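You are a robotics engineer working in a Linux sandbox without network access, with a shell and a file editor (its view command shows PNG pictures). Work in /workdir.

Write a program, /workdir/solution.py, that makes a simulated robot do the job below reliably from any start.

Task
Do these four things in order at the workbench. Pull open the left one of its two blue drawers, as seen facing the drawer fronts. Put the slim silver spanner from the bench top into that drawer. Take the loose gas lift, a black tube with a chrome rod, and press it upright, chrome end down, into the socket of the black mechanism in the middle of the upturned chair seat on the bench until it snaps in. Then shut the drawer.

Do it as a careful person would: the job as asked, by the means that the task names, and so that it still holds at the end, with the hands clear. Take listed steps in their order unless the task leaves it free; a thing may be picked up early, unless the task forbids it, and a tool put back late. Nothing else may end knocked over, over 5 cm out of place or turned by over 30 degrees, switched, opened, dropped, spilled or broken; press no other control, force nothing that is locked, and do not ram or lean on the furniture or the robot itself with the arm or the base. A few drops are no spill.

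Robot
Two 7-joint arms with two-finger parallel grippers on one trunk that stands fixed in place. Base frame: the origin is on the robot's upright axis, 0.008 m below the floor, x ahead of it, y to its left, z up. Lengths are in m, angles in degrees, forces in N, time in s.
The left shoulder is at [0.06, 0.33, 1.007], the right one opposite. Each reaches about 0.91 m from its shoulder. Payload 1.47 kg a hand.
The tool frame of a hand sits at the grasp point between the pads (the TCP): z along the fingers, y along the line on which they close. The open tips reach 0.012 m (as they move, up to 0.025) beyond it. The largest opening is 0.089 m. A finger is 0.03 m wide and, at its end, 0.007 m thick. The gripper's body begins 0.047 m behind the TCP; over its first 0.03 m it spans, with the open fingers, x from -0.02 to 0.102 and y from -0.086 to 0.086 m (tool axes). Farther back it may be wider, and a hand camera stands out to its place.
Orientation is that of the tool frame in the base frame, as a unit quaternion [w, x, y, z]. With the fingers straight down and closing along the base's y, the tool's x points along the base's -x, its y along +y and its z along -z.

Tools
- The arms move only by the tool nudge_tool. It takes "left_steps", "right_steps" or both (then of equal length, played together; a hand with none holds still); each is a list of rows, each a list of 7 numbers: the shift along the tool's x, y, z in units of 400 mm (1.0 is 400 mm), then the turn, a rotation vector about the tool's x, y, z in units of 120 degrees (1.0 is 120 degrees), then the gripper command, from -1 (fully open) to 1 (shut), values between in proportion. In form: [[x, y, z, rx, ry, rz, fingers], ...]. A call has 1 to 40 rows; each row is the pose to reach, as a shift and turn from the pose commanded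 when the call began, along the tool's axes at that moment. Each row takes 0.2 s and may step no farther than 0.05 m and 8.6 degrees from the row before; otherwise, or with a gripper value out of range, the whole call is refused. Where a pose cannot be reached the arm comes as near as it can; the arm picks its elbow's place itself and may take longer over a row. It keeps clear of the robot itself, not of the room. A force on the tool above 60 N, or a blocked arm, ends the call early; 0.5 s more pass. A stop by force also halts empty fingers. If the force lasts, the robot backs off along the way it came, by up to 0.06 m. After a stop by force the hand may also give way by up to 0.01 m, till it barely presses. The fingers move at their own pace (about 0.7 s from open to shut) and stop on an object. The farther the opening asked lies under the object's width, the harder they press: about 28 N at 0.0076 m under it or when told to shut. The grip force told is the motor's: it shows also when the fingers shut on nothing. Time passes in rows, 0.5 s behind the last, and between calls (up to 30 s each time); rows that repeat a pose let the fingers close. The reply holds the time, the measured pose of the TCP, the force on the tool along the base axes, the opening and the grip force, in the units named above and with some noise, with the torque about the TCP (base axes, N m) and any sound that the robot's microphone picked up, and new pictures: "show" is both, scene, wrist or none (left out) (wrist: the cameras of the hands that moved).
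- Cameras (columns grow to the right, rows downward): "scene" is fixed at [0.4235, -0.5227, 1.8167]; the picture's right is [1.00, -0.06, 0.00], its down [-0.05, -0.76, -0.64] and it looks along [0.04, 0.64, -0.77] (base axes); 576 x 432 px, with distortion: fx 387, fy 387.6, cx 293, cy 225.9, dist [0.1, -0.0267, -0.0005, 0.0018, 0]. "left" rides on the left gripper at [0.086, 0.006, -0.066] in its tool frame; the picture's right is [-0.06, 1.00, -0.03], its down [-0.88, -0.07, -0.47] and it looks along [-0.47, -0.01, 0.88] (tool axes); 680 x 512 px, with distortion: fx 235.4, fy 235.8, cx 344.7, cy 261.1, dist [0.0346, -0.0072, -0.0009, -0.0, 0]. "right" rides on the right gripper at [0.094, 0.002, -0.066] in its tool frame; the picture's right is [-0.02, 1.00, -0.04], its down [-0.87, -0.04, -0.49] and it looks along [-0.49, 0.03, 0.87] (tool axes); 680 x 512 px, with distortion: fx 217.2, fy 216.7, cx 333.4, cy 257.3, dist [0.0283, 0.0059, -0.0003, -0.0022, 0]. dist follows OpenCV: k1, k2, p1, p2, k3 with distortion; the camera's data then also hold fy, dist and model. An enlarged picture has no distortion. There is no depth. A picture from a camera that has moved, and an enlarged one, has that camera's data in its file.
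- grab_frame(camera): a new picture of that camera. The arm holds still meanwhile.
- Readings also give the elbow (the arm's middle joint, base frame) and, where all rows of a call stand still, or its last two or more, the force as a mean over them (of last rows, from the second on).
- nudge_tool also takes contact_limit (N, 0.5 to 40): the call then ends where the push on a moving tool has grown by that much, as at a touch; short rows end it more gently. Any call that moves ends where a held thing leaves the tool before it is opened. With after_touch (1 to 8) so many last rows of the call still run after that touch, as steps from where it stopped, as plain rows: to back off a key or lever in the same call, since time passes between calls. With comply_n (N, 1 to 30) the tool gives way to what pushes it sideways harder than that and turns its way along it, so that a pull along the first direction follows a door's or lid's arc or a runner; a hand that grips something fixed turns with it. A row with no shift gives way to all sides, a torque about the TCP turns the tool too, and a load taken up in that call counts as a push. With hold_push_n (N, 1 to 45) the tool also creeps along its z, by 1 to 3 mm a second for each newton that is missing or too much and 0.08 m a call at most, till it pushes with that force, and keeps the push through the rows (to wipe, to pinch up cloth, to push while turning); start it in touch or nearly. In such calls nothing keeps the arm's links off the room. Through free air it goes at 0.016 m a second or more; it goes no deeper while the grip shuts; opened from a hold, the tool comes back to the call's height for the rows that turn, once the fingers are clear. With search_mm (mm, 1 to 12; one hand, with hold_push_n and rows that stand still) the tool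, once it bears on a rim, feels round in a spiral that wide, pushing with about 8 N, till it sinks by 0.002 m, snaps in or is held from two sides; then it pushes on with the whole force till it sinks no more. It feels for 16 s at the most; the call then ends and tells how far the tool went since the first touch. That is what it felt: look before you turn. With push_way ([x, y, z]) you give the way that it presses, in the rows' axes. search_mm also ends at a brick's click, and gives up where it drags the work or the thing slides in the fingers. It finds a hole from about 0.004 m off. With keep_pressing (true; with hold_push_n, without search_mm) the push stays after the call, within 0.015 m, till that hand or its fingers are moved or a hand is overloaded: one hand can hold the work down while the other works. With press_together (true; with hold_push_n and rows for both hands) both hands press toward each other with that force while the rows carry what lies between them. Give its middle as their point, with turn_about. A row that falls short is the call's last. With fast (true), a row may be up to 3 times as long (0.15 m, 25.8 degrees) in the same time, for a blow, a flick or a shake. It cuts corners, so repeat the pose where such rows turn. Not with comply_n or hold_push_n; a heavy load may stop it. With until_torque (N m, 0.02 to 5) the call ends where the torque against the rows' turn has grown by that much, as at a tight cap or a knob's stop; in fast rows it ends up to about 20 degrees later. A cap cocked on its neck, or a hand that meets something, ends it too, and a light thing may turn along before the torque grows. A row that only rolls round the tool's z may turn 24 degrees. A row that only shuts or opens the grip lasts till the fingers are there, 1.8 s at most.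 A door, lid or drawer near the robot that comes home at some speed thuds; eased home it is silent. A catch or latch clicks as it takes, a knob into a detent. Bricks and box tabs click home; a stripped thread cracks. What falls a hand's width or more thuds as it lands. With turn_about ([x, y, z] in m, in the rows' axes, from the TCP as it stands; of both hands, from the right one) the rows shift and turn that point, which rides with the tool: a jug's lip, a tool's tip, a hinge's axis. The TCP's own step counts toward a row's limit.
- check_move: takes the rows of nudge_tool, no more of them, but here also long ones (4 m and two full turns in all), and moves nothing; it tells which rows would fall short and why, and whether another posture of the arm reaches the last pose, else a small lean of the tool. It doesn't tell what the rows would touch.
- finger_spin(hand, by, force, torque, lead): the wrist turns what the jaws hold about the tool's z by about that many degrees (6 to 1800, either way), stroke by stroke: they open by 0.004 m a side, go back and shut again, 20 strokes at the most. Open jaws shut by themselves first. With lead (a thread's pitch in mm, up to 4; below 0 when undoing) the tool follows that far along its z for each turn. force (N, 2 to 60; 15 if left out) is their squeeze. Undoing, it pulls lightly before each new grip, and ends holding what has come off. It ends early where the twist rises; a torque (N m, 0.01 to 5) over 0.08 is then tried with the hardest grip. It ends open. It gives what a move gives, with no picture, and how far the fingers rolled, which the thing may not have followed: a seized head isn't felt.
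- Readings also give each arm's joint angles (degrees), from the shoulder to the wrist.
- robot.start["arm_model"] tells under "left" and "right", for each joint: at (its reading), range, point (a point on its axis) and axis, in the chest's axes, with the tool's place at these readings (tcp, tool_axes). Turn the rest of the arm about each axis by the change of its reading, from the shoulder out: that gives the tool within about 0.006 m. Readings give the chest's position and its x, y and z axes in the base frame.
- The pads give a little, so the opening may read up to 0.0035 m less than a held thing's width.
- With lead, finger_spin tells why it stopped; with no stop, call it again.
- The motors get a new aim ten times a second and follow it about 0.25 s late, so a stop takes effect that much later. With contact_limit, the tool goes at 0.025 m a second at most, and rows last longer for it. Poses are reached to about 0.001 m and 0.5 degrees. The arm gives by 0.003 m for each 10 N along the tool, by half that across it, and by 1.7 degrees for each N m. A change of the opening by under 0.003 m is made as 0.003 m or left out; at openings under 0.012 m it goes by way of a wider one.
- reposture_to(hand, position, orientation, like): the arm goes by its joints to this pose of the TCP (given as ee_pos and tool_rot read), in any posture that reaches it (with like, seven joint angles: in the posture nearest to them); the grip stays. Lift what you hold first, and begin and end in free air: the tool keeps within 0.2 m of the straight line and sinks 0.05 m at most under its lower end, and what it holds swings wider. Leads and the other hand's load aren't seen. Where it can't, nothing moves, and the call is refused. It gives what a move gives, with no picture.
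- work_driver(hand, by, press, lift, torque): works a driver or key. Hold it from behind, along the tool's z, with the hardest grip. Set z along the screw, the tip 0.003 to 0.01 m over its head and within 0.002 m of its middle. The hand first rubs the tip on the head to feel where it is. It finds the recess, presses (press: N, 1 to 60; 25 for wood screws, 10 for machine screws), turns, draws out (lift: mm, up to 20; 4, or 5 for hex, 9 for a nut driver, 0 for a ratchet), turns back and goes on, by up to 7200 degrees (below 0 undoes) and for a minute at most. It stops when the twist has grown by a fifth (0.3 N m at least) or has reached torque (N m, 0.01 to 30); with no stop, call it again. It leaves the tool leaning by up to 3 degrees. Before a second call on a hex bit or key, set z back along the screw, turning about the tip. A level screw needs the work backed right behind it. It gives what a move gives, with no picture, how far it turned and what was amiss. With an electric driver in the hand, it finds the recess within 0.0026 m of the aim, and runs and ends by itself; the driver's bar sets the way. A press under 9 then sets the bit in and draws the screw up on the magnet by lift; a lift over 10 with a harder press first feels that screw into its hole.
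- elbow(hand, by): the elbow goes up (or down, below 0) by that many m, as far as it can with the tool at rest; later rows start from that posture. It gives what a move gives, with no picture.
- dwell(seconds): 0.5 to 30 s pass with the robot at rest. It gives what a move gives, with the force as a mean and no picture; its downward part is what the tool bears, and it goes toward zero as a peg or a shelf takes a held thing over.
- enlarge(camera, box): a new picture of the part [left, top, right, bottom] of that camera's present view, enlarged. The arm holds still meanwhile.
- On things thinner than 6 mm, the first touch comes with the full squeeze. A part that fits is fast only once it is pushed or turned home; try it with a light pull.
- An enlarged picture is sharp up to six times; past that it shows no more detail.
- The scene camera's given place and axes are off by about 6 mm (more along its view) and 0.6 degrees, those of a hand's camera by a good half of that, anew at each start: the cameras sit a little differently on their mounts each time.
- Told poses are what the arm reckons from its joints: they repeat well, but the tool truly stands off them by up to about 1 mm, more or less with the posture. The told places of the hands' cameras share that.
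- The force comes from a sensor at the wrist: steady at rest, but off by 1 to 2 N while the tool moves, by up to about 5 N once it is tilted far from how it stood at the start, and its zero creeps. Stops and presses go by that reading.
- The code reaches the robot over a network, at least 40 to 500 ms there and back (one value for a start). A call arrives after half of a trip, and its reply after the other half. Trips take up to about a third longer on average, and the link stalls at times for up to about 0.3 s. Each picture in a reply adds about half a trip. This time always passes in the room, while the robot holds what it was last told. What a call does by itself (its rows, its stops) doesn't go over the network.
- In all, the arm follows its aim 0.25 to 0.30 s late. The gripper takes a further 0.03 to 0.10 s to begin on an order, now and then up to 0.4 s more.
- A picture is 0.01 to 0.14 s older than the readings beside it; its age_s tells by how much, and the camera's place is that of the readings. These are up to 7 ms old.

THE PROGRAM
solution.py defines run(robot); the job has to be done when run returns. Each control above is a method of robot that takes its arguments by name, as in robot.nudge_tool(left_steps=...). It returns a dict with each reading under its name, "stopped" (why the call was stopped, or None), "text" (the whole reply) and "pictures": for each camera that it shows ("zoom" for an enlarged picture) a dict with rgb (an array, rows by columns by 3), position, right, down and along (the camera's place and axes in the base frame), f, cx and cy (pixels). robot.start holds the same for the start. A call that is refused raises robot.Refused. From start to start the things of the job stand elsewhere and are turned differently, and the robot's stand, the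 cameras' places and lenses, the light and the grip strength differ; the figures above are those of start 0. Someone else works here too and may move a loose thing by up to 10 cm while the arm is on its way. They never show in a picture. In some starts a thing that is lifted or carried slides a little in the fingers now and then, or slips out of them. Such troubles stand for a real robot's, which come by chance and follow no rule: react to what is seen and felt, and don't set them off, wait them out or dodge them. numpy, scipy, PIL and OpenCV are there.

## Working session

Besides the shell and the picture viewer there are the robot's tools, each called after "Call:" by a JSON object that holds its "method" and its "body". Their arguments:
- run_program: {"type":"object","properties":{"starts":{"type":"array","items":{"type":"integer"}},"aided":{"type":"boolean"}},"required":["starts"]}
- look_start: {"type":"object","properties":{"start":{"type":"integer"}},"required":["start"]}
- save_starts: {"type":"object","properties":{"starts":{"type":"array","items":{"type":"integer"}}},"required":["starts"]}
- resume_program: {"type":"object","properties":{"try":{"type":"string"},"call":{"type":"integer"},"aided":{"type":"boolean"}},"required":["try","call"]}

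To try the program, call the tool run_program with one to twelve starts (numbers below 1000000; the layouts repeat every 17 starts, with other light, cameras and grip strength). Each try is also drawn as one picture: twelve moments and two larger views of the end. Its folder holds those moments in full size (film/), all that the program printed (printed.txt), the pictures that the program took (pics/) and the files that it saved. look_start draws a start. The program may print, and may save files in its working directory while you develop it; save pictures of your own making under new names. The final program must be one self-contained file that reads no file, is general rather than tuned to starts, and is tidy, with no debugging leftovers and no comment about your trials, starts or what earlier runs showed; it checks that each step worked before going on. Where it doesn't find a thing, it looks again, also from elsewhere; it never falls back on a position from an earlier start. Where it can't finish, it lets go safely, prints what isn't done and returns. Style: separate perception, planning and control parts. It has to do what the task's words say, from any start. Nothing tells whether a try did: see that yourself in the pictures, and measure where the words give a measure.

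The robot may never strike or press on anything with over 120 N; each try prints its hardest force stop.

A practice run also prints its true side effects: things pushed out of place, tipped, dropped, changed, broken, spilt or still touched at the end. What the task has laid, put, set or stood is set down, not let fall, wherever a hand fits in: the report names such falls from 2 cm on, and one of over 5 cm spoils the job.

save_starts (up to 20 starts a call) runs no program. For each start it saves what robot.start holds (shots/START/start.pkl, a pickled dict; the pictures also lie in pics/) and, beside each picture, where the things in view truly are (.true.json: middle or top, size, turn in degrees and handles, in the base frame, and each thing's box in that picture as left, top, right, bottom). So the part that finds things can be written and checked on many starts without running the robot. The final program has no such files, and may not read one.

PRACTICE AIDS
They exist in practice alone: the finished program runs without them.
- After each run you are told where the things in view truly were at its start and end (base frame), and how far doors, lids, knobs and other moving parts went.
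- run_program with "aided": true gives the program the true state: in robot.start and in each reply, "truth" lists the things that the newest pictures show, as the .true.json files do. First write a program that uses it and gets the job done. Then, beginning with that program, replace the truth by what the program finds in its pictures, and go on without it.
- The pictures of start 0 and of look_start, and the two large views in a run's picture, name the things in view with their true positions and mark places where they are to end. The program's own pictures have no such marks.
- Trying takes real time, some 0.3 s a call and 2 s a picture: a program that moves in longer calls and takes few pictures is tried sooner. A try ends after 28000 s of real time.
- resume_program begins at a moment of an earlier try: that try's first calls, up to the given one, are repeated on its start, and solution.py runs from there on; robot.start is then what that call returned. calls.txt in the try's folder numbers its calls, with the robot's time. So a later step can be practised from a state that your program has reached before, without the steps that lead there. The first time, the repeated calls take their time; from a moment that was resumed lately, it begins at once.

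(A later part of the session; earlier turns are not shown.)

```bash
cd /workdir && cat src/10_head.py src/20_view.py src/22_bench.py
```

```text
"""Open the left drawer, lay the spanner in it, press the gas lift into the seat, shut the drawer.

The file has four parts: geometry helpers, perception (pictures to places), planning (places to hand
poses) and control (hand poses to robot calls, with a check after each step).
Lengths are in m, forces in N, and angles in degrees (inside Chain, radians).
"""
from contextlib import contextmanager, suppress
from dataclasses import dataclass, replace
from functools import partial

import cv2
import numpy as np
from scipy import ndimage
from scipy.optimize import least_squares
from scipy.spatial.transform import Rotation

UP = np.array([0.0, 0.0, 1.0])

# The robot.
FULL_OPENING = 0.089
FINGER_HALF_WIDTH = 0.015
FINGER_THICKNESS = 0.007
GRIPPER_BACK = 0.047        # from the TCP to the gripper's body
ELBOW_STRAIGHT = 23         # the fourth joint's reading at full stretch
STAND_FRONT = 0.16          # x of the front face of the beam that carries the arms

# The shapes of the things.
TUBE_RADIUS = 0.0242
TUBE_WIDTH = 0.0495         # as the fingers read it
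TUBE_LENGTH = 0.22
TUBE_BEVEL = 0.005
TUBE_GRIP = 0.017           # from the rod's end of the tube to where the fingers take it
ROD_LENGTH = 0.176          # the part that stands out of the tube
SOCKET_RADIUS = 0.0155
SOCKET_DEPTH = 0.037
SPANNER_LENGTH = 0.175
SPANNER_WIDTH = 0.013
SEAT_WIDTH = 0.48
HANDLE_LENGTH = 0.14
HANDLE_RADIUS = 0.006
HANDLE_STANDOFF = 0.034     # from the middle of the bar to the drawer's face
TOP_SETBACK = 0.017         # from the middle of the shut drawer's bar to the top's front edge
DRAWER_WIDTH = 0.52
FRONT_OFFSET = (0, 0.052, 0.066)    # from the bar to the upper back edge of the front, in the bench's axes
TUB_WIDTH = 0.45            # inside the drawer
TUB_HEIGHT = 0.11           # from its floor to the upper edge of its front
TUB_OFFSET = (0, 0.062, -0.044)     # from the bar to the front edge of its floor, in the bench's axes


# ======================================================================================================
# Geometry
# ======================================================================================================

def unit(v):
    v = np.asarray(v, float)
    return v / np.linalg.norm(v, axis=-1, keepdims=True)


def level(v):
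    """The horizontal part of a vector."""
    return np.asarray(v, float) * [1, 1, 0]


def distance(a, b):
    return float(np.linalg.norm(np.asarray(a) - b))


def angle_between(a, b):
    return float(np.degrees(np.arccos(np.clip(unit(a) @ unit(b), -1, 1))))


def heading(degrees):
    return np.array([np.cos(np.radians(degrees)), np.sin(np.radians(degrees)), 0.0])


def turn(axis, degrees):
    return Rotation.from_rotvec(unit(axis) * np.radians(degrees)).as_matrix()


def tool_axes(z, x):
    """The rotation whose third axis is z and whose first axis is as near to x as it can be."""
    z = unit(z)
    x = unit(x - z * (z @ x))
    return np.column_stack([x, np.cross(z, x), z])


def span(a, b, count):
    return np.linspace(np.asarray(a, float), np.asarray(b, float), count)


def grid(*values):
    """All combinations of the given coordinate values, one point a row."""
    return np.stack(np.meshgrid(*values, indexing="ij"), -1).reshape(-1, len(values))


def tip_reach(opening):
    """How far the fingertips stand beyond the TCP: the fingers swing on 55 mm links."""
    return np.sqrt(0.055 ** 2 - (opening / 2 - 0.009) ** 2) - 0.030


@dataclass(frozen=True)
class Pose:
    """A frame: its origin and, as columns, its axes."""
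    position: np.ndarray
    axes: np.ndarray

    def to_base(self, points):
        return np.asarray(points, float) @ self.axes.T + self.position

    def to_local(self, points):
        return (np.asarray(points, float) - self.position) @ self.axes

    def shifted(self, by):
        return replace(self, position=self.position + by)

    def toward(self, other, part):
        """The pose so far along the straight way to another."""
        twist = Rotation.from_matrix(self.axes.T @ other.axes).as_rotvec()
        return Pose(self.position + part * (other.position - self.position),
                    self.axes @ Rotation.from_rotvec(part * twist).as_matrix())

    def at_height(self, z):
        return self.shifted((z - self.position[2]) * UP)


class Bench(Pose):
    """A frame on the top's front edge: x to the right as seen facing the drawers, y inward, z up."""

    @classmethod
    def facing(cls, point, inward):
        return cls(np.asarray(point, float), np.column_stack([np.cross(inward, UP), inward, UP]))

    @property
    def right(self):
        return self.axes[:, 0]

    @property
    def inward(self):
        return self.axes[:, 1]

    @property
    def top(self):
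        return self.position[2]


@dataclass(frozen=True)
class Bar:
    """A long thing: a point on its axis and the axis' direction."""
    point: np.ndarray
    along: np.ndarray

    @property
    def frame(self):
        """For a lying bar: x along it, z up."""
        return Pose(self.point, tool_axes(UP, self.along))

    def seen_from(self, pose):
        return Bar(pose.to_local(self.point), self.along @ pose.axes)

    def riding_on(self, pose):
        return Bar(pose.to_base(self.point), pose.axes @ self.along)


# ======================================================================================================
# Perception
# ======================================================================================================

def brightness(rgb):
    return np.log(rgb.mean(-1) + 8)


def warmth(rgb):
    return np.log((rgb[..., 0] + rgb[..., 1] + 16) / (2 * rgb[..., 2] + 16))


def blur(image, sigma):
    return cv2.GaussianBlur(np.asarray(image, np.float32), (0, 0), sigma)


def ramp(value, zero_at, one_at):
    return np.clip((value - zero_at) / (one_at - zero_at), 0, 1).astype(np.float32)


def opened(mask, rows, columns):
    return cv2.morphologyEx(mask.astype(np.uint8), cv2.MORPH_OPEN, np.ones((rows, columns), np.uint8)) > 0


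def pick(image, pixels):
    """The image's values at fractional (column, row) places."""
    return ndimage.map_coordinates(image, [pixels[..., 1], pixels[..., 0]], order=1, mode="nearest")


def best_fit(misfit, guess, scale, loss):
    """The values near a guess with the least misfit (in pixels); stray points count for little."""
    fit = least_squares(lambda change: misfit(guess + change * scale), np.zeros(len(guess)), loss=loss, f_scale=0.5)
    return guess + fit.x * scale


class Sheet:
    """A raster on a plane in the room, on which pictures can be compared in true size."""

    def __init__(self, origin, first, second, first_range, second_range, cell):
        self.origin, self.first, self.second, self.cell = origin, first, second, cell
        self.a, self.b = np.meshgrid(np.arange(*first_range, cell), np.arange(*second_range, cell))
        self.points = origin + self.a[..., None] * first + self.b[..., None] * second

    @classmethod
    def around(cls, centre, half, cell):
        return cls(centre, heading(0), heading(90), (-half, half), (-half, half), cell)

    def direction(self, degrees):
        return np.cos(np.radians(degrees)) * self.first + np.sin(np.radians(degrees)) * self.second

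    def stencil(self, half, degrees=0.0):
        """Coordinates along and across a direction, for drawing a template of this sheet's scale."""
        steps = np.arange(-int(half / self.cell), int(half / self.cell) + 1) * self.cell
        a, b = np.meshgrid(steps, steps)
        c, s = heading(degrees)[:2]
        return c * a + s * b, c * b - s * a


def correlate(image, template):
    return cv2.filter2D(np.asarray(image, np.float32), -1, np.asarray(template, np.float32),
                        borderType=cv2.BORDER_CONSTANT)


def share(mask):
    """A template that takes the mean over a mask."""
    return mask / max(mask.sum(), 1)


def peak(score):
    return np.unravel_index(np.argmax(score), score.shape)


def match_shape(mask, sheet, shape, degrees):
    """For each place on a sheet, how well a long thing fits the mask there (1 at best).

    A shape is a list of stretches: from, to, the half width that the thing fills, and the half widths
    between which both sides are free.
    """
    along, across = sheet.stencil(np.abs(shape).max() + 0.01, degrees)
    scores = []
    for first, last, filled, inner, outer in shape:
        stretch = (along > first) & (along < last)
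        inside, *sides = (correlate(mask - 0.5, share(stretch & (across > a) & (across < b)))
                          for a, b in ((-filled, filled), (inner, outer), (-outer, -inner)))
        scores.append(np.clip(inside - np.maximum(*sides), 0, 1))
    return np.prod(scores, 0) ** (1 / len(shape))


class View:
    """A picture with its camera and that camera's tones; of a hand, also its pose and its mount's correction."""

    def __init__(self, picture, hand=None, opening=FULL_OPENING, mount_shift=(0, 0, 0), tones=None):
        self.rgb = np.asarray(picture["rgb"], np.float32)
        self.hand = hand
        self.position = np.array(picture["position"], float)
        self.axes = np.column_stack([picture["right"], picture["down"], picture["along"]])
        self.focal = np.array([picture["f"], picture.get("fy", picture["f"])], float)
        self.centre = np.array([picture["cx"], picture["cy"]], float)
        self.dist = np.array(picture.get("dist", np.zeros(5)), float)
        self.size = np.array(self.rgb.shape[1::-1])
        self.free = np.ones(self.rgb.shape[:2], np.uint8)
        if hand is not None:
            self.position += hand.axes @ mount_shift
            self._mask_own_hand(opening)
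        self.tones = tones or self._wood_and_grey()

    def _wood_and_grey(self):
        """The warmth that this camera gives to the bench's wood and to the room's greys."""
        rgb = blur(self.rgb, 3)[::4, ::4]
        values = warmth(rgb)[(self.free[::4, ::4] > 0) & (rgb.mean(-1) > np.percentile(rgb.mean(-1), 35))]
        grey, wood = np.percentile(values, [15, 90])
        for _ in range(5):
            warm = values > (grey + wood) / 2
            grey, wood = np.median(values[~warm]), np.median(values[warm])
        return wood, grey

    def _mask_own_hand(self, opening):
        gap, tip = opening / 2, tip_reach(opening)
        parts = [grid([-0.03, 0.03], [-0.09, 0.09], [-0.041, -0.06])]
        for side in (-1, 1):
            parts.append(grid([-0.018, 0.018], side * (gap + np.array([-0.002, 0.011])), [tip + 0.002, -0.05]))
            parts.append(np.vstack([grid([-0.02, 0.022], side * (gap + np.array([0, 0.028])), [tip - 0.038]),
                                    grid([-0.02, 0.022], side * (gap + np.array([0, 0.075])), [-0.05])]))
        for part in parts:
            outline = cv2.convexHull(self.project(self.hand.to_base(part)).astype(np.int32))
            cv2.fillConvexPoly(self.free, outline, 0)

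    def project(self, points):
        local = (np.asarray(points, float) - self.position) @ self.axes
        depth = np.maximum(local[..., 2], 1e-3)
        x, y = local[..., 0] / depth, local[..., 1] / depth
        k1, k2, p1, p2, k3 = self.dist
        r2 = x * x + y * y
        gain = 1 + r2 * (k1 + r2 * (k2 + r2 * k3))
        bent = np.stack([x * gain + 2 * p1 * x * y + p2 * (r2 + 2 * x * x),
                         y * gain + 2 * p2 * x * y + p1 * (r2 + 2 * y * y)], -1)
        return np.where((r2 < 4)[..., None], bent, np.stack([x, y], -1)) * self.focal + self.centre

    def on(self, points):
        """The colours at a raster of points, and which of the points the picture shows."""
        pixels = np.clip(self.project(points), -9, 9999).astype(np.float32)
        rgb = cv2.remap(self.rgb, pixels, None, cv2.INTER_LINEAR, borderMode=cv2.BORDER_REPLICATE)
        return rgb, cv2.remap(self.free, pixels, None, cv2.INTER_NEAREST) > 0

    def woodiness(self, points):
        """Like `on`, for the warmth on a scale from grey (0) to wood (1); blue lies below zero."""
        rgb, seen = self.on(points)
        wood, grey = self.tones
        return (blur(warmth(rgb), 1) - grey) / (wood - grey), seen

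    def normals(self, points, along, outward):
        """The pixels of points on an outline, and the outline's outward normals in the picture."""
        pixels = self.project(points)
        normals = unit(self.project(points + 1e-4 * along) - pixels)[..., ::-1] * [1, -1]
        away = self.project(points + 1e-4 * outward) - pixels
        return pixels, normals * np.sign((normals * away).sum(-1, keepdims=True))

    def edges(self, pixels, normals, reach):
        """The steepest dark-to-light step along each normal, and its contrast."""
        steps = np.arange(-reach - 3, reach + 3.01, 0.25)
        profiles = pick(self.rgb.mean(-1), pixels[:, None] + steps[:, None] * normals[:, None])
        slopes = ndimage.gaussian_filter1d(profiles, 3, axis=1, order=1)
        rows, best = np.arange(len(pixels)), 12 + np.argmax(slopes[:, 12:-12], 1)
        before, at, after = (slopes[rows, best + k] for k in (-1, 0, 1))
        fine = np.clip(0.5 * (after - before) / np.maximum(2 * at - before - after, 1e-6), -1, 1)
        contrast = np.log((profiles[rows, best + 10] + 8) / (profiles[rows, best - 10] + 8))
        return pixels + (steps[best] + 0.25 * fine)[:, None] * normals, contrast


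def finger_outline():
    """Points on the outline of the open fingers as their camera sees it: place, tangent, outward."""
    gap, tip, half = FULL_OPENING / 2, tip_reach(FULL_OPENING), FINGER_HALF_WIDTH
    back = gap + FINGER_THICKNESS
    lines = [((-0.011, gap, tip), (0.011, gap, tip), (0, -1, 1), 12),
             ((-half, gap, tip - 0.004), (-half, gap, tip - 0.03), (-1, -1, 0), 14),
             ((half, back, tip - 0.002), (half, back, tip - 0.010), (1, 1, 0), 8),
             ((half, gap + 0.003, tip), (half, back - 0.0015, tip), (1, 0, 1), 4)]
    rows = [np.array([point, unit(np.subtract(b, a)), outward]) * [1, side, 1]
            for side in (-1, 1) for a, b, outward, count in lines for point in span(a, b, count)]
    return np.array(rows).transpose(1, 0, 2)


def find_mount_shift(views):
    """How far a hand's camera truly stands from its told place (tool axes), judged by its open fingers."""
    points, along, outward = finger_outline()
    steps = np.arange(-0.013, 0.0131, 0.001)
    shifts = grid(steps, steps, steps)
    score, normals = -10 * np.linalg.norm(shifts, axis=1) ** 2, []
    for view in views:
        axes = view.hand.axes
        normals.append(view.normals(view.hand.to_base(points), along @ axes.T, outward @ axes.T)[1])
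        pixels = view.project(view.hand.to_base(points - shifts[:, None]))
        light = blur(brightness(view.rgb), 0.8)
        step = pick(light, pixels + 1.5 * normals[-1]) - pick(light, pixels - 1.5 * normals[-1])
        score += np.tanh(np.maximum(step, -0.5 * step) / 0.5).mean(1) / len(views)
    if score.max() < 0.3:
        return None
    guess = shifts[np.argmax(score)]
    found = [view.edges(view.project(view.hand.to_base(points - guess)), normal, 3)
             for view, normal in zip(views, normals)]

    def misfit(shift):
        return np.concatenate([
            ((view.project(view.hand.to_base(points - shift)) - edge) * normal).sum(1)[contrast > 0.2]
            for view, normal, (edge, contrast) in zip(views, normals, found)])

    return best_fit(misfit, guess, 0.001, "soft_l1")


def find_top_height(views):
    """The height at which the cameras agree best about the wooden top and the flat things on it."""
    heights, scores = np.arange(0.55, 0.95, 0.005), []
    for z in heights:
        sheet = Sheet(z * UP, heading(0), heading(90), (0.2, 1.2), (-0.7, 0.9), 0.006)
        details = []
        for view in views:
            rgb, seen = view.on(sheet.points)
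            light = brightness(rgb)
            detail = blur(light, 1) - blur(light, 3)
            wooden = blur(seen & (warmth(rgb) > np.mean(view.tones)), 5) > 0.55
            details.append(np.tanh(detail / 0.05) * (wooden & (blur(seen, 3) > 0.97)))
        scores.append(sum((a * b).sum() for i, a in enumerate(details) for b in details[:i]))
    return heights[np.argmax(ndimage.gaussian_filter1d(np.array(scores), 1))]


def find_bench(views):
    """The bench's frame, roughly: the top's height, and its front edge as the cameras outline it."""
    top = find_top_height(views)
    sheet = Sheet(top * UP, heading(0), heading(90), (0.2, 1.2), (-0.7, 0.9), 0.003)
    votes, looks = 0, 0
    for view in views:
        wood, seen = view.woodiness(sheet.points)
        votes, looks = votes + ramp(wood, 0.3, 0.7) * seen, looks + seen
    wooden = (2 * votes - 1.6 * looks)[looks > 0]
    points = sheet.points[looks > 0]
    offsets = np.arange(-1.5, 1.5, sheet.cell)
    step = np.repeat([1.0, -1.0], 15)

    def best_edge(angles):
        sums = [np.histogram(points @ heading(a), offsets, weights=wooden)[0] for a in angles]
        score = np.array([np.convolve(s, step, "same") for s in sums]) * (offsets[:-1] > 0.2)
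        row, column = peak(score)
        return angles[row], offsets[column], score.max() * sheet.cell / 15

    angle = best_edge(np.arange(-90, 90, 2.0))[0]
    angle, offset, strength = best_edge(angle + np.arange(-3, 3, 0.2))
    return Bench.facing(offset * heading(angle) + top * UP, heading(angle)) if strength > 1 else None


def blue_fronts(view, sheet):
    """The mask of the blue drawer fronts on an upright sheet."""
    wood, seen = view.woodiness(sheet.points)
    return opened(seen & (wood < -0.45), int(0.012 / sheet.cell), int(0.04 / sheet.cell))


def find_left_drawer(view, bench):
    """The middle of the leftmost blue drawer front, roughly."""
    sheet = Sheet(bench.to_base([0, 0.015, 0]), bench.right, UP, (-1, 1.2), (-0.2, 0), 0.004)
    blue = blue_fronts(view, sheet)
    columns = np.flatnonzero(opened(blue.any(0)[None], 1, int(0.12 / sheet.cell)))
    if not len(columns):
        return None
    return bench.to_base([sheet.a[0, columns[0]] + DRAWER_WIDTH / 2, 0.015, sheet.b[blue].mean()])


def sight_handle(view, bench, near):
    """Where the line of sight to the middle of the handle's bar meets the upright plane through `near`."""
    sheet = Sheet(near, bench.right, UP, (-0.2, 0.2), (-0.12, 0.12), 0.001)
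    wood, seen = view.woodiness(sheet.points)
    blue = np.percentile(wood[seen], 10) if seen.any() else 0
    if blue > -0.4:
        return None
    _, forward, down = bench.to_local(near) - bench.to_local(view.position)
    half = HANDLE_RADIUS * np.hypot(forward, down) / forward
    ends = np.linspace(-0.47, 0.47, 6) * HANDLE_LENGTH
    shape = [(first, last, 0.8 * half, 1.1 * half, 2 * half) for first, last in zip(ends, ends[1:])]
    light = brightness(view.on(sheet.points)[0])
    steel = ramp(light - np.median(light[seen & (wood < blue)]), 0.1, 0.6) * ramp(wood, 0.8, 0.4)
    up = sheet.stencil(HANDLE_LENGTH / 2)[1]
    blue_above = correlate(ramp(wood, 0.25 * blue, 0.6 * blue), share((up > 1.3 * half) & (up < 3 * half)))
    score = match_shape(np.where(seen, steel, 0.5), sheet, shape, 0) * blue_above
    LOG('   handle score', score.max().round(2), score[np.abs(sheet.b - sheet.b[peak(score)]) > 0.015].max().round(2))
    return sheet.points[peak(score)] if score.max() > 0.35 else None


def find_handle(views, bench, near):
    """The middle of the handle's bar, from views at different heights."""
    sighted = [sight_handle(view, bench, near) for view in views]
    if any(point is None for point in sighted):
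        return None
    sights = [unit(point - view.position) for point, view in zip(sighted, views)]
    planes = [unit(np.cross(sight, bench.right)) for sight in sights] + [0.01 * np.cross(sights[0], UP)]
    offsets = [plane @ point for plane, point in zip(planes, sighted + sighted[:1])]
    return np.linalg.lstsq(np.array(planes), offsets, rcond=None)[0]


def refine_bench(view, bench, handle):
    """The bench's frame with its origin over the handle, from a view from just under the top's level."""
    edge = level(handle) + TOP_SETBACK * bench.inward + bench.top * UP
    sheet = Sheet(edge, bench.right, UP, (-0.1, 0.1), (-0.04, 0.05), 0.0005)
    wood, seen = view.woodiness(sheet.points)
    profile = np.median(ramp(wood, 0.2, 0.8) * seen, axis=1)
    fall = -ndimage.gaussian_filter1d(profile, 3, order=1) * ndimage.minimum_filter1d(seen.mean(1) > 0.6, 15)
    rise = sheet.b[np.argmax(fall), 0] if fall.max() > 0.04 else 0.0
    return Bench.facing(edge + rise * UP, bench.inward)


def find_gap(view, bench, shut_handle):
    """How far the open drawer stands out, from above: its front is a blue strip with a dark slit behind it."""
    sheet = Sheet(shut_handle + bench.axes @ FRONT_OFFSET, bench.right, bench.inward, (-0.2, 0.2), (-0.38, 0), 0.001)
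    wood, seen = view.woodiness(sheet.points)
    blue = ndimage.uniform_filter1d(np.median(-wood * seen, axis=1), 20)
    near_strip = np.abs(sheet.b[:, 0] - sheet.b[np.argmax(blue), 0]) < 0.02
    light = np.median(brightness(view.on(sheet.points)[0]), axis=1)
    fall = -ndimage.gaussian_filter1d(light, 2, order=1) * near_strip
    gap = -sheet.b[np.argmax(fall), 0]
    LOG('   gap score', fall.max().round(3), gap, blue.max().round(2))
    return gap if blue.max() > 0.5 and fall.max() > 0.04 and gap > 0.05 else None


def floor_sheet(drawer):
    return Sheet(drawer.position, *drawer.axes.T[:2], (-TUB_WIDTH / 2, TUB_WIDTH / 2), (0, 0.3), 0.0025)


def find_clutter(view, drawer):
    """A sheet on the open drawer's floor, and the mask of what lies on it."""
    sheet = floor_sheet(drawer)
    rgb = blur(view.on(sheet.points)[0], 0.7)
    floor = cv2.medianBlur(rgb.astype(np.uint8), 35).astype(np.float32)
    return sheet, ramp(np.abs(np.log((rgb + 8) / (floor + 8))).max(-1), 0.14, 0.26)
```

```bash
cd /workdir && cat src/50_job.py
```

```text
def survey(rig):
    """Finds the bench and, roughly, the left drawer's handle; the hands look round until they see both."""
    pictures = rig.readings.get("pictures") or rig.pictures()
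    for degrees in (None, 30, 70, -30):
        if degrees is not None:
            for arm in rig.arms:
                arm.travel(rest_pose(arm.chain, degrees))
            pictures = rig.pictures()
        for arm in rig.arms:
            arm.calibrate(pictures[arm.name])
        views = [arm.view(pictures[arm.name]) for arm in rig.arms] + [View(pictures["scene"])]
        bench = find_bench(views)
        for view in views if bench else ():
            front = find_left_drawer(view, bench)
            if front is not None:
                return bench, front - HANDLE_STANDOFF / 2 * (bench.inward + UP)
    raise Failure("the bench with the blue drawers was not found")


class Drawer:
    """Works the drawer with the left arm; the right one would have to fold up against the stand."""

    GRIP_OPENING = 0.034

    def __init__(self, rig):
        self.rig, self.arm = rig, rig.left
        self.bench = self.handle = self.poses = self.view_when_opened = None

    def _locate(self):
        bench, rough_handle = survey(self.rig)
        for arm in self.rig.arms:
            arm.rest()
        poses = HandlePoses(self.arm.chain, bench, rough_handle)
        self.arm.travel(poses.entry)
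        for aside in (0.0, 0.06, -0.04):
            views = [self.arm.look_from(self.arm.chain.within_reach(pose)) for pose in poses.looks(aside)]
            handle = find_handle(views, bench, rough_handle)
            if handle is not None and distance(handle, rough_handle) < 0.15:
                self.bench = refine_bench(views[1], bench, handle)
                self.handle, self.poses = handle, HandlePoses(self.arm.chain, self.bench, handle)
                LOG('EST handle', handle, self.bench.top)
                return
        raise Failure("the left drawer's handle was not found")

    @property
    def floor(self):
        """A frame in the middle of the front edge of the drawer's floor."""
        return Pose(self.handle + self.bench.axes @ TUB_OFFSET, self.bench.axes)

    @property
    def gap(self):
        return (self.poses.shut_handle - self.handle) @ self.bench.inward

    def look(self):
        """Looks into the drawer from above and sees how far it stands out. Returns the view."""
        self.arm.travel(drawer_look(self.bench, self.floor))
        view = self.arm.look()
        gap = find_gap(view, self.bench, self.poses.shut_handle)
        if gap is None and self.gap > 0.06:
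            raise Failure("the drawer is not seen open")
        if gap is not None and abs(gap - self.gap) > 0.008:
            self.handle = self.poses.shut_handle - gap * self.bench.inward
        return view

    @contextmanager
    def _holding_handle(self):
        """Takes the handle, and afterwards notes how far it has come along, lets go and moves away."""
        arm, poses = self.arm, self.poses
        ready = poses.facing(self.handle, 0.05)
        if distance(arm.pose.position, self.handle) > 0.2:
            arm.travel(poses.entry)
            arm.go(ready.shifted(0.1 * UP), eased=True)
        arm.grip(self.GRIP_OPENING)
        arm.go(ready, step=0.025, eased=True)
        taken_at = None
        try:
            arm.move(poses.facing(self.handle, 0.008), step=0.004, contact_limit=6)
            arm.grip(0, comply_n=3)
            if not arm.holds(2 * HANDLE_RADIUS):
                raise Failure("the fingers missed the drawer's handle")
            taken_at = arm.pose
            yield taken_at
        finally:
            if taken_at is not None:
                self.handle = self.handle + level(arm.pose.position - taken_at.position)
            arm.grip(self.GRIP_OPENING)
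            arm.move(arm.pose.shifted(-0.04 * arm.pose.axes[:, 2]), step=0.02)
        arm.go(arm.pose.shifted(0.1 * UP), poses.entry, eased=True)

    def open(self):
        if self.handle is None:
            self._locate()
        else:
            self.look()
        arm, inward = self.arm, self.bench.inward
        with self._holding_handle() as start:
            arm.move(start.shifted((self.gap - self.poses.pull) * inward), step=0.012, eased=True, comply_n=5)
            run = level(start.position - arm.pose.position)
        if np.linalg.norm(run) > 0.1:
            self.bench = Bench.facing(self.bench.position, unit(run))
        self.view_when_opened = self.look()
        if self.gap < 0.17:
            raise Failure("the drawer did not come out far enough")

    def shut(self):
        arm, inward = self.arm, self.bench.inward
        self.look()
        with self._holding_handle() as start:
            home = start.shifted(self.gap * inward)
            arm.move(home.shifted(-0.012 * inward), step=0.012, eased=True, comply_n=5)
            for force in (12, 12, 25, 38):
                met = arm.touch(0.035 * inward, force, step=0.0009)
                if met and (home.position - arm.pose.position) @ inward < 0.003:
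                    break
        LOG('EST gap', self.gap)
        if self.gap > 0.006:
            raise Failure("the drawer did not go home")
        arm.rest()


def look_for(arm, bench, finder):
    """Looks over the bench top from one place after another until the finder sees its thing."""
    for pose in top_looks(arm.chain, bench):
        arm.travel(pose)
        if thing := finder(arm.look(), bench):
            return thing
    raise Failure("it was not found on the bench top")


def close_in(arm, bench, thing, finder, plan, height):
    """Brings the open hand over a thing and follows it until it lies still under the fingers."""
    arm.travel(arm.chain.within_reach(plan(thing).at_height(bench.top + 0.28)))
    for _ in range(5):
        before = thing
        thing = finder(arm.look_from(arm.chain.within_reach(plan(before).shifted(height * UP))), bench)
        if thing is None:
            break
        if distance(thing.point, before.point) < 0.015 and abs(thing.along @ before.along) > 0.995:
            return thing, plan(thing)
    raise Failure("it is no longer where it was seen")


class Carry:
    """The way that a hand has come with its load, so that it can bring the load back and set it down."""

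    def __init__(self, arm, width, release):
        self.arm, self.width, self.release = arm, width, release
        self.origin, self.way = arm.pose, []

    def __enter__(self):
        return self

    def __exit__(self, error, *_):
        if error and self.arm.asked_opening == 0 and self.arm.opening > 0.005:
            for pose in reversed(self.way):
                self.arm.move(pose, step=0.02, eased=True)
            self.arm.touch(self.origin.position - 0.015 * UP - self.arm.pose.position, 12)
            self.let_go()

    def check(self):
        if not self.arm.holds(self.width):
            raise Failure("it is not in the fingers")

    def to(self, *way, step):
        self.way += way[:-1]
        try:
            self.arm.go(*way, step=step, turn_step=8, eased=True)
        finally:
            self.check()
        self.way.append(way[-1])

    def let_go(self):
        self.arm.grip(self.release)


class Spanner:
    """Takes the spanner from where it lies and lays it into the open drawer."""

    def __init__(self, rig, drawer):
        self.rig, self.drawer = rig, drawer
        self.lift, self.was_lifted = None, False

    def _find_beside_lift(self, view, bench):
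        self.lift = find_lift(view, bench) or self.lift
        return self.lift and find_spanner(view, bench, self.lift)

    def _look_into_drawer(self):
        """The spanner, if it has come into the drawer since that was opened."""
        drawer = self.drawer
        return find_spanner_in_drawer(drawer.look(), drawer.view_when_opened, drawer.bench, drawer.floor)

    @staticmethod
    def _pinch(arm, spanner, grasp):
        """Feels for what the spanner lies on and grips just over that. Returns the spanner at that height."""
        arm.go(grasp.shifted(0.055 * UP), step=0.02, opening=0.036)
        if not (arm.move(grasp.shifted(0.012 * UP), step=0.005, contact_limit=5) or arm.touch(-0.03 * UP, 4)):
            raise Failure("the fingers met nothing where the spanner was seen")
        spanner = replace(spanner, point=spanner.point + (arm.pose.position - grasp.position)[2] * UP)
        arm.go(arm.pose.shifted(0.001 * UP))
        arm.grip(0)
        return spanner

    def _take_from_top(self):
        def choice(thing, arms):
            for lean in range(0, 51, 5):
                for arm in arms:
                    grasp = spanner_grasp(thing, arm.chain.outward(thing.point), lean)
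                    if arm.chain.slack(grasp) > 0.012:
                        return arm, grasp
            raise Failure("the spanner is out of reach")

        rig, bench = self.rig, self.drawer.bench
        spanner = look_for(rig.left, bench, self._find_beside_lift)
        taker = choice(spanner, (rig.left, rig.right))[0]
        if taker is rig.right:
            rig.left.rest()
        spanner, pose = close_in(taker, bench, spanner, partial(find_spanner, lift=self.lift),
                                 lambda thing: choice(thing, [taker])[1], 0.07)
        return taker, self._pinch(taker, spanner, pose)

    def _take_from_drawer(self, spanner):
        """Takes up a spanner that has fallen into the drawer, if the hand has room there."""
        arm, bench = self.rig.left, self.drawer.bench
        for grasp in grasps_in_drawer(spanner, bench, self.drawer.floor):
            if arm.chain.posture(grasp) is not None:
                arm.travel(grasp.at_height(bench.top + 0.15))
                return arm, self._pinch(arm, spanner, grasp)
        print("The spanner has fallen into the drawer and stays as it lies.")
        return None

    def _way_into_drawer(self, arm, spanner):
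        bench, floor = self.drawer.bench, self.drawer.floor
        sheet, clutter = find_clutter(self.drawer.view_when_opened, floor)
        for place in spanner_places(arm.pose, spanner, bench, floor, sheet, clutter):
            for over_top, down in spanner_ways(arm.pose, spanner, place, bench, self.lift):
                if arm.can_reach(*over_top, *down, place):
                    return over_top, down
        raise Failure("there is no place for the spanner in the drawer")

    def _lay(self, arm, spanner):
        with Carry(arm, SPANNER_WIDTH, 0.028) as carry:
            carry.check()
            over_top, down = self._way_into_drawer(arm, spanner)
            self.was_lifted = True
            carry.to(*over_top, step=0.012)
            carry.to(*down, step=0.045)
            touched = arm.touch(-0.055 * UP, 4)
            carry.check()
            if not touched:
                raise Failure("the spanner did not get down to the drawer's floor")
            arm.move(arm.pose.shifted(0.001 * UP))
            carry.let_go()
        arm.rest()

    def stow(self):
        fallen = self.was_lifted and self._look_into_drawer()
        if taken := self._take_from_drawer(fallen) if fallen else self._take_from_top():
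            self._lay(*taken)
            if self._look_into_drawer() is None:
                raise Failure("the spanner is not seen in the drawer")


class GasLift:
    """Takes the gas lift from the bench top and presses it into the seat's socket."""

    def __init__(self, rig, drawer):
        self.rig, self.arm, self.drawer = rig, rig.left, drawer
        self.socket = self.outward = None
        self.held = None        # the lift in the tool's frame

    def _locate_socket(self):
        arm, bench = self.arm, self.drawer.bench
        for swing in (0, -20, 15):
            views = []
            for pose in seat_looks(arm.chain, bench, swing):
                arm.travel(pose)
                wide = arm.look()
                seat = find_seat([wide], bench)
                if seat is None:
                    break
                views.append(arm.look_closer(wide, seat + 0.05 * UP, 0.3))
            rough = None if seat is None else find_socket(views, seat)
            if rough is None:
                continue
            self.outward = arm.chain.outward(rough)
            poses = socket_looks(arm.chain, rough)
            views += [arm.look_closer(arm.look_from(pose), rough, 0.1) for pose in poses]
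            arm.go(poses[0].shifted(0.15 * (UP - self.outward)))
            self.socket = fit_socket(views, rough)
            LOG('EST socket', self.socket)
            if self.socket is not None:
                return
        raise Failure("the socket was not found")

    def _take(self):
        def plan(thing):
            for option in lift_grasps(thing):
                if arm.chain.slack(option) > 0.012:
                    return option
            raise Failure("the gas lift is out of reach")

        arm, bench = self.arm, self.drawer.bench
        lift, grasp = close_in(arm, bench, look_for(arm, bench, find_lift), find_lift, plan, 0.09)
        arm.go(grasp.shifted(0.05 * UP))
        arm.go(grasp, step=0.005, contact_limit=5)
        arm.grip(0)
        held = lift.seen_from(arm.pose)
        self.held = Bar(held.point * [1, 0, 1], unit(held.along * [1, 0, 1]))

    def _upright_on(self, tip):
        """Sees how the lift sits in the fingers now, and returns the pose that stands it on this point."""
        seen = find_held_lift(self.arm.look(), self.held.riding_on(self.arm.pose))
        LOG('   held', seen and seen.seen_from(self.arm.pose))
        if seen is not None:
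            self.held = seen.seen_from(self.arm.pose)
        return upright_pose(self.held, tip, self.arm.chain.outward(tip))

    def _bring(self, carry):
        """Lifts it higher than the seat, and turns it upright on the way to the socket."""
        arm, staging = self.arm, self.socket - 0.08 * self.outward + 0.06 * UP
        carry.to(arm.pose.shifted(0.03 * UP), step=0.01)
        upright = self._upright_on(staging)
        tilted = Pose(arm.pose.position, arm.pose.toward(upright, 0.3).axes)
        carry.to(arm.chain.within_reach(tilted.at_height(self.socket[2] + 0.12)), step=0.035)
        carry.to(upright, step=0.035)
        carry.to(self._upright_on(self.socket + 0.03 * UP), step=0.02)

    def _insert(self, carry):
        """Lowers the rod into the socket; where it meets the rim instead, tries a spot beside."""
        arm = self.arm
        for spot in probe_spots(self.socket, self.outward):
            for height in (0.018, 0.012):
                arm.unlock_elbow()
                arm.move(self._upright_on(spot + height * UP), step=0.005, contact_limit=12)
            arm.touch(-(SOCKET_DEPTH + 0.03) * UP, 7)
            carry.check()
            depth = (self._upright_on(spot).position - arm.pose.position)[2]
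            LOG('EST depth', depth, arm.pose.position - upright_pose(self.held, self.socket, self.outward).position)
            if depth > 0.6 * SOCKET_DEPTH:
                return
            arm.move(arm.pose.shifted((max(depth, 0) + 0.018) * UP), step=0.01)
        raise Failure("the rod did not find the socket")

    def _press_home(self):
        """Presses harder and harder until it snaps; where no snap is heard, tries it with a light pull."""
        arm, seated = self.arm, self.arm.pose
        self.rig.sounds.clear()
        for force in (20, 33, 37, 41, 45, 45):
            arm.press(seated, force)
            snapped = any("snap" in sound for sound in self.rig.sounds)
            if snapped or distance(arm.pose.position, seated.position) > 0.012:     # or the fingers slide
                break
        arm.press(arm.pose, 9)
        if not snapped and not arm.touch(0.03 * UP, 15):
            raise Failure("the gas lift did not snap in")

    def fit(self):
        arm = self.arm
        if self.socket is None:
            self._locate_socket()
        self._take()
        with Carry(arm, TUBE_WIDTH, FULL_OPENING) as carry:
            carry.check()
            self._bring(carry)
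            self._insert(carry)
            self._press_home()
            carry.let_go()
        arm.move(arm.pose.shifted(-0.15 * self.outward), step=0.02, eased=True)
        arm.move(arm.pose.shifted(0.05 * UP - 0.15 * self.outward))
        arm.rest()


def attempt(rig, name, step, tries=4):
    """Does a step; after a failure brings the hands clear and begins it anew. Tells whether it is done."""
    for _ in range(tries):
        try:
            step()
            return True
        except (Failure, rig.robot.Refused) as trouble:
            print(f"Trouble in {name}: {trouble}.")
            LOG('TROUBLE', trouble)
        for arm in rig.arms:
            with suppress(Failure, rig.robot.Refused):
                arm.rest()
    return False


def run(robot):
    rig = Rig(robot)
    drawer = Drawer(rig)
    steps = {"opening the left drawer": drawer.open,
             "putting the spanner into it": Spanner(rig, drawer).stow,
             "pressing the gas lift into the seat": GasLift(rig, drawer).fit,
             "shutting the drawer": drawer.shut}
    for done, (name, step) in enumerate(steps.items()):
        if not attempt(rig, name, step):
            print(f"Not done: {', '.join(list(steps)[done:])}.")
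            return
    print("All four steps are done.")
```

```bash
cd /workdir && cat dev/common.py dev/t19.py dev/hook.py; ls runs/021_start83 | head -30
```

```text
import pickle,json,numpy as np,cv2,glob,os
from PIL import Image
np.set_printoptions(precision=4,suppress=True,linewidth=160)
def load(s):
    d=pickle.load(open(f'/workdir/shots/{s}/start.pkl','rb'))
    T={}
    for c in ['scene','left','right']:
        for t in json.load(open(f'/workdir/shots/{s}/pics/000_{c}.true.json'))['things']: T[t['name']]=t
    return d,T
def frame(T):
    h=np.array(T['tool drawer']['handles'][0]);m=np.array(T['tilt mechanism']['centre'])
    c=np.array(T['tool drawer']['centre'])
    a=np.arctan2(*(m-h)[[1,0]])-np.arctan2(0.272,0.597)
    n=np.array([np.cos(a),np.sin(a),0]);u=np.array([n[1],-n[0],0])
    o=h.copy();o[2]=m[2]-0.234
    return o,np.array([u,n,[0,0,1.]]).T
def proj(p,X):
    R=np.array([p['right'],p['down'],p['along']]);Y=(X-np.array(p['position']))@R.T
    x=Y[...,0]/Y[...,2];y=Y[...,1]/Y[...,2]
    k=p.get('dist',None)
    if k is not None:
        r=x*x+y*y;g=1+k[0]*r+k[1]*r*r+k[4]*r**3
        x,y=x*g+2*k[2]*x*y+k[3]*(r+2*x*x),y*g+k[2]*(r+2*y*y)+2*k[3]*x*y
    return np.stack([x*p['f']+p['cx'],y*p.get('fy',p['f'])+p['cy']],-1)
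def lp(f):
    f=glob.glob(f if f.startswith('/') else '/workdir/runs/'+f)[0]
    p=json.load(open(f[:-4]+'.json'))
    p={k:(np.array(v) if isinstance(v,list) else v) for k,v in p.items()}
    p['rgb']=np.array(Image.open(f).convert('RGB'));return p
def ray(p,uv):
    K=np.array([[p['f'],0,p['cx']],[0,p.get('fy',p['f']),p['cy']],[0,0,1]])
    x=cv2.undistortPoints(np.array(uv,float).reshape(-1,1,2),K,np.array(p.get('dist',[0]*5),float)).reshape(-1,2)
    d=np.c_[x,np.ones(len(x))]@np.array([p['right'],p['down'],p['along']]);return d/np.linalg.norm(d,axis=1)[:,None]
def tri(obs):
    A=np.zeros((3,3));b=np.zeros(3)
    for p,uv in obs:
        d=ray(p,uv)[0];M=np.eye(3)-np.outer(d,d);A+=M;b+=M@p['position']
    return np.linalg.solve(A,b)
def onz(p,uv,z):
    d=ray(p,uv);return p['position']+d*((z-p['position'][2])/d[:,2])[:,None]
def handpose(d,c):
    import sol
    q=d[c+'_tool_rot'];return sol.Pose(np.array(d[c+'_ee_pos']),sol.Rotation.from_quat([*q[1:],q[0]]).as_matrix())
def lv(f):
    import sol
    d=pickle.load(open(f,'rb'));p=dict(d['pic']);p['rgb']=cv2.imdecode(p['rgb'],1)
    v=sol.View(p,sol.Pose(d['p'],d['R']),d['w'],d['shift'],d.get('tones'));v.truth={t['name']:t for t in d['truth'] or []};v.file=f;return v
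def views(run,tag): return [lv(f) for f in sorted(glob.glob(f'{run}/v*_{tag}.pkl'))]
def truebench(run):
    import sol
    d,T=load(int(run.split('start')[1])%17);o,B=frame(T);return sol.Bench(o,B),T
def save(ims,cols,f='/workdir/dev/v.png'):
    ims=[np.clip(i if i.ndim==3 else np.dstack([i]*3),0,255).astype('u1') for i in ims];h=max(i.shape[0] for i in ims);w=max(i.shape[1] for i in ims)
    out=np.zeros((h*((len(ims)+cols-1)//cols),w*cols,3),'u1')
    for k,i in enumerate(ims): out[k//cols*h:k//cols*h+i.shape[0],k%cols*w:k%cols*w+i.shape[1]]=i
    Image.fromarray(out).save(f)
RUNS=sorted(glob.glob('/workdir/runs/009_*'))
from common import *
import sol,sys
from sol import *
L=[];sol.LOG=lambda *a:L.append(a[1:])
for run in sorted(glob.glob('/workdir/runs/'+sys.argv[1])):
    B,T=truebench(run);h=np.array(T['tool drawer']['handles'][0]);out=[]
    fs=sorted(glob.glob(run+'/v*_h[12].pkl')+glob.glob(run+'/v*look_from-__init__.pkl')+glob.glob(run+'/v*look_from-_locate-*.pkl'))[:2]
    if len(fs)<2: continue
    vs=[lv(f) for f in fs]
    if '009' in run:
        t=lv(glob.glob(run+'/v*_r_start.pkl')[0]).tones
        for v in vs: v.tones=t
    L.clear();p=find_handle(vs,B,h+B.axes@[.02,.01,.01]);out+=[np.array(L).ravel(),None if p is None else ((p-h)@B.axes*1000).round(1)]
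    for f in sorted(glob.glob(run+'/v*_tub.pkl')+glob.glob(run+'/v*_look_into_drawer*.pkl'))[:1]:
        v=lv(f)
        if '009' in run: v.tones=lv(glob.glob(run+'/v*_l_start.pkl')[0]).tones
        L.clear();g=find_gap(v,B,h);t=v.truth.get('tool drawer');out+=['gap',L[0][0],L[0][2],g and t and round((g-t['now'])*1000,1)]
    print(run[14:],*out)

# ---- development hook (not part of the final program)
import pickle as _pk, sys as _sys, time as _time
np.set_printoptions(precision=4, suppress=True, linewidth=200)
_log = open("log.txt", "w")
def LOG(*a): print(*a, file=_log, flush=True)
def _where():
    f = _sys._getframe(2); out = []
    while f:
        n = f.f_code.co_name
        if n == 'run': break
        if n not in ('follow', 'move', '<listcomp>', '<lambda>', '<genexpr>', 'look', 'attempt'): out.append(n)
        f = f.f_back
    return '<'.join(out[:3])
_act = Rig.act
def _act2(self, tool, **kw):
    h = kw.get('hand') or ('left' if 'left_steps' in kw or tool == 'dwell' else 'right')
    try: r = _act(self, tool, **kw)
    except Exception as e:
        LOG('REFUSED', _where(), tool, e); raise
    l = self.readings
    extra = {k: v for k, v in l.items() if not k.startswith(('left', 'right', 'chest', 'stop')) and k not in ('t', 'text', 'pictures', 'truth', 'arm_model')}
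    LOG(l['t'], _where(), h[0], tool[:3], l[h + '_ee_pos'], 'F', l[h + '_force'], 'T', l[h + '_wrist_torque'], 'w', l[h + '_width'], round(l[h + '_grasp_force']), 'q', [round(x) for x in l[h + '_joint angles']], (r or '')[:130], extra or '')
    if (r and 'as much as was asked' not in r) or any(k not in ('heard', 'hardest press of base, trunk or arm so far') for k in extra) or extra.get('heard', 'snap') != 'snap':
        print('!!', l['t'], _where(), (r or '')[:90], extra)
    return r
Rig.act = _act2
_view = Arm.view; _n = [0]; TAG = ['']; _truth = [None]
def _picture(self, camera):
    x = self.robot.grab_frame(camera=camera); _truth[0] = x.get('truth'); return x['pictures'][camera]
Rig.picture = _picture
def _view2(self, picture):
    v = _view(self, picture); _n[0] += 1
    name = 'v%03d_%s_%s.pkl' % (_n[0], self.name[0], TAG[0] or _where().replace('<', '-'))
    q = dict(picture); q['rgb'] = cv2.imencode('.png', np.asarray(picture['rgb']))[1]
    _pk.dump(dict(pic=q, p=v.hand.position, R=v.hand.axes, w=self.opening, shift=self.mount_shift, tones=self.tones, truth=_truth[0]), open(name, 'wb'))
    LOG('   view', name)
    return v
Arm.view = _view2
calls.txt
film
film.png
log.txt
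pics
printed.txt
solution.py
v001_r_survey-_locate-open.pkl
v002_l_survey-_locate-open.pkl
v003_l_look_from-_locate-open.pkl
v004_l_look_from-_locate-open.pkl
v005_l_open.pkl
v006_l_look_for-_take_from_top-stow.pkl
v007_l_look_from-close_in-_take_from_top.pkl
v008_l_look_from-close_in-_take_from_top.pkl
v009_l_look_for-_take_from_top-stow.pkl
v010_l_look_from-close_in-_take_from_top.pkl
v011_l_look_from-close_in-_take_from_top.pkl
v012_l_look_for-_take_from_top-stow.pkl
v013_l_look_from-close_in-_take_from_top.pkl
v014_l_look_from-close_in-_take_from_top.pkl
v015_l_look_for-_take_from_top-stow.pkl
v016_l_look_from-close_in-_take_from_top.pkl
v017_l_look_from-close_in-_take_from_top.pkl
```

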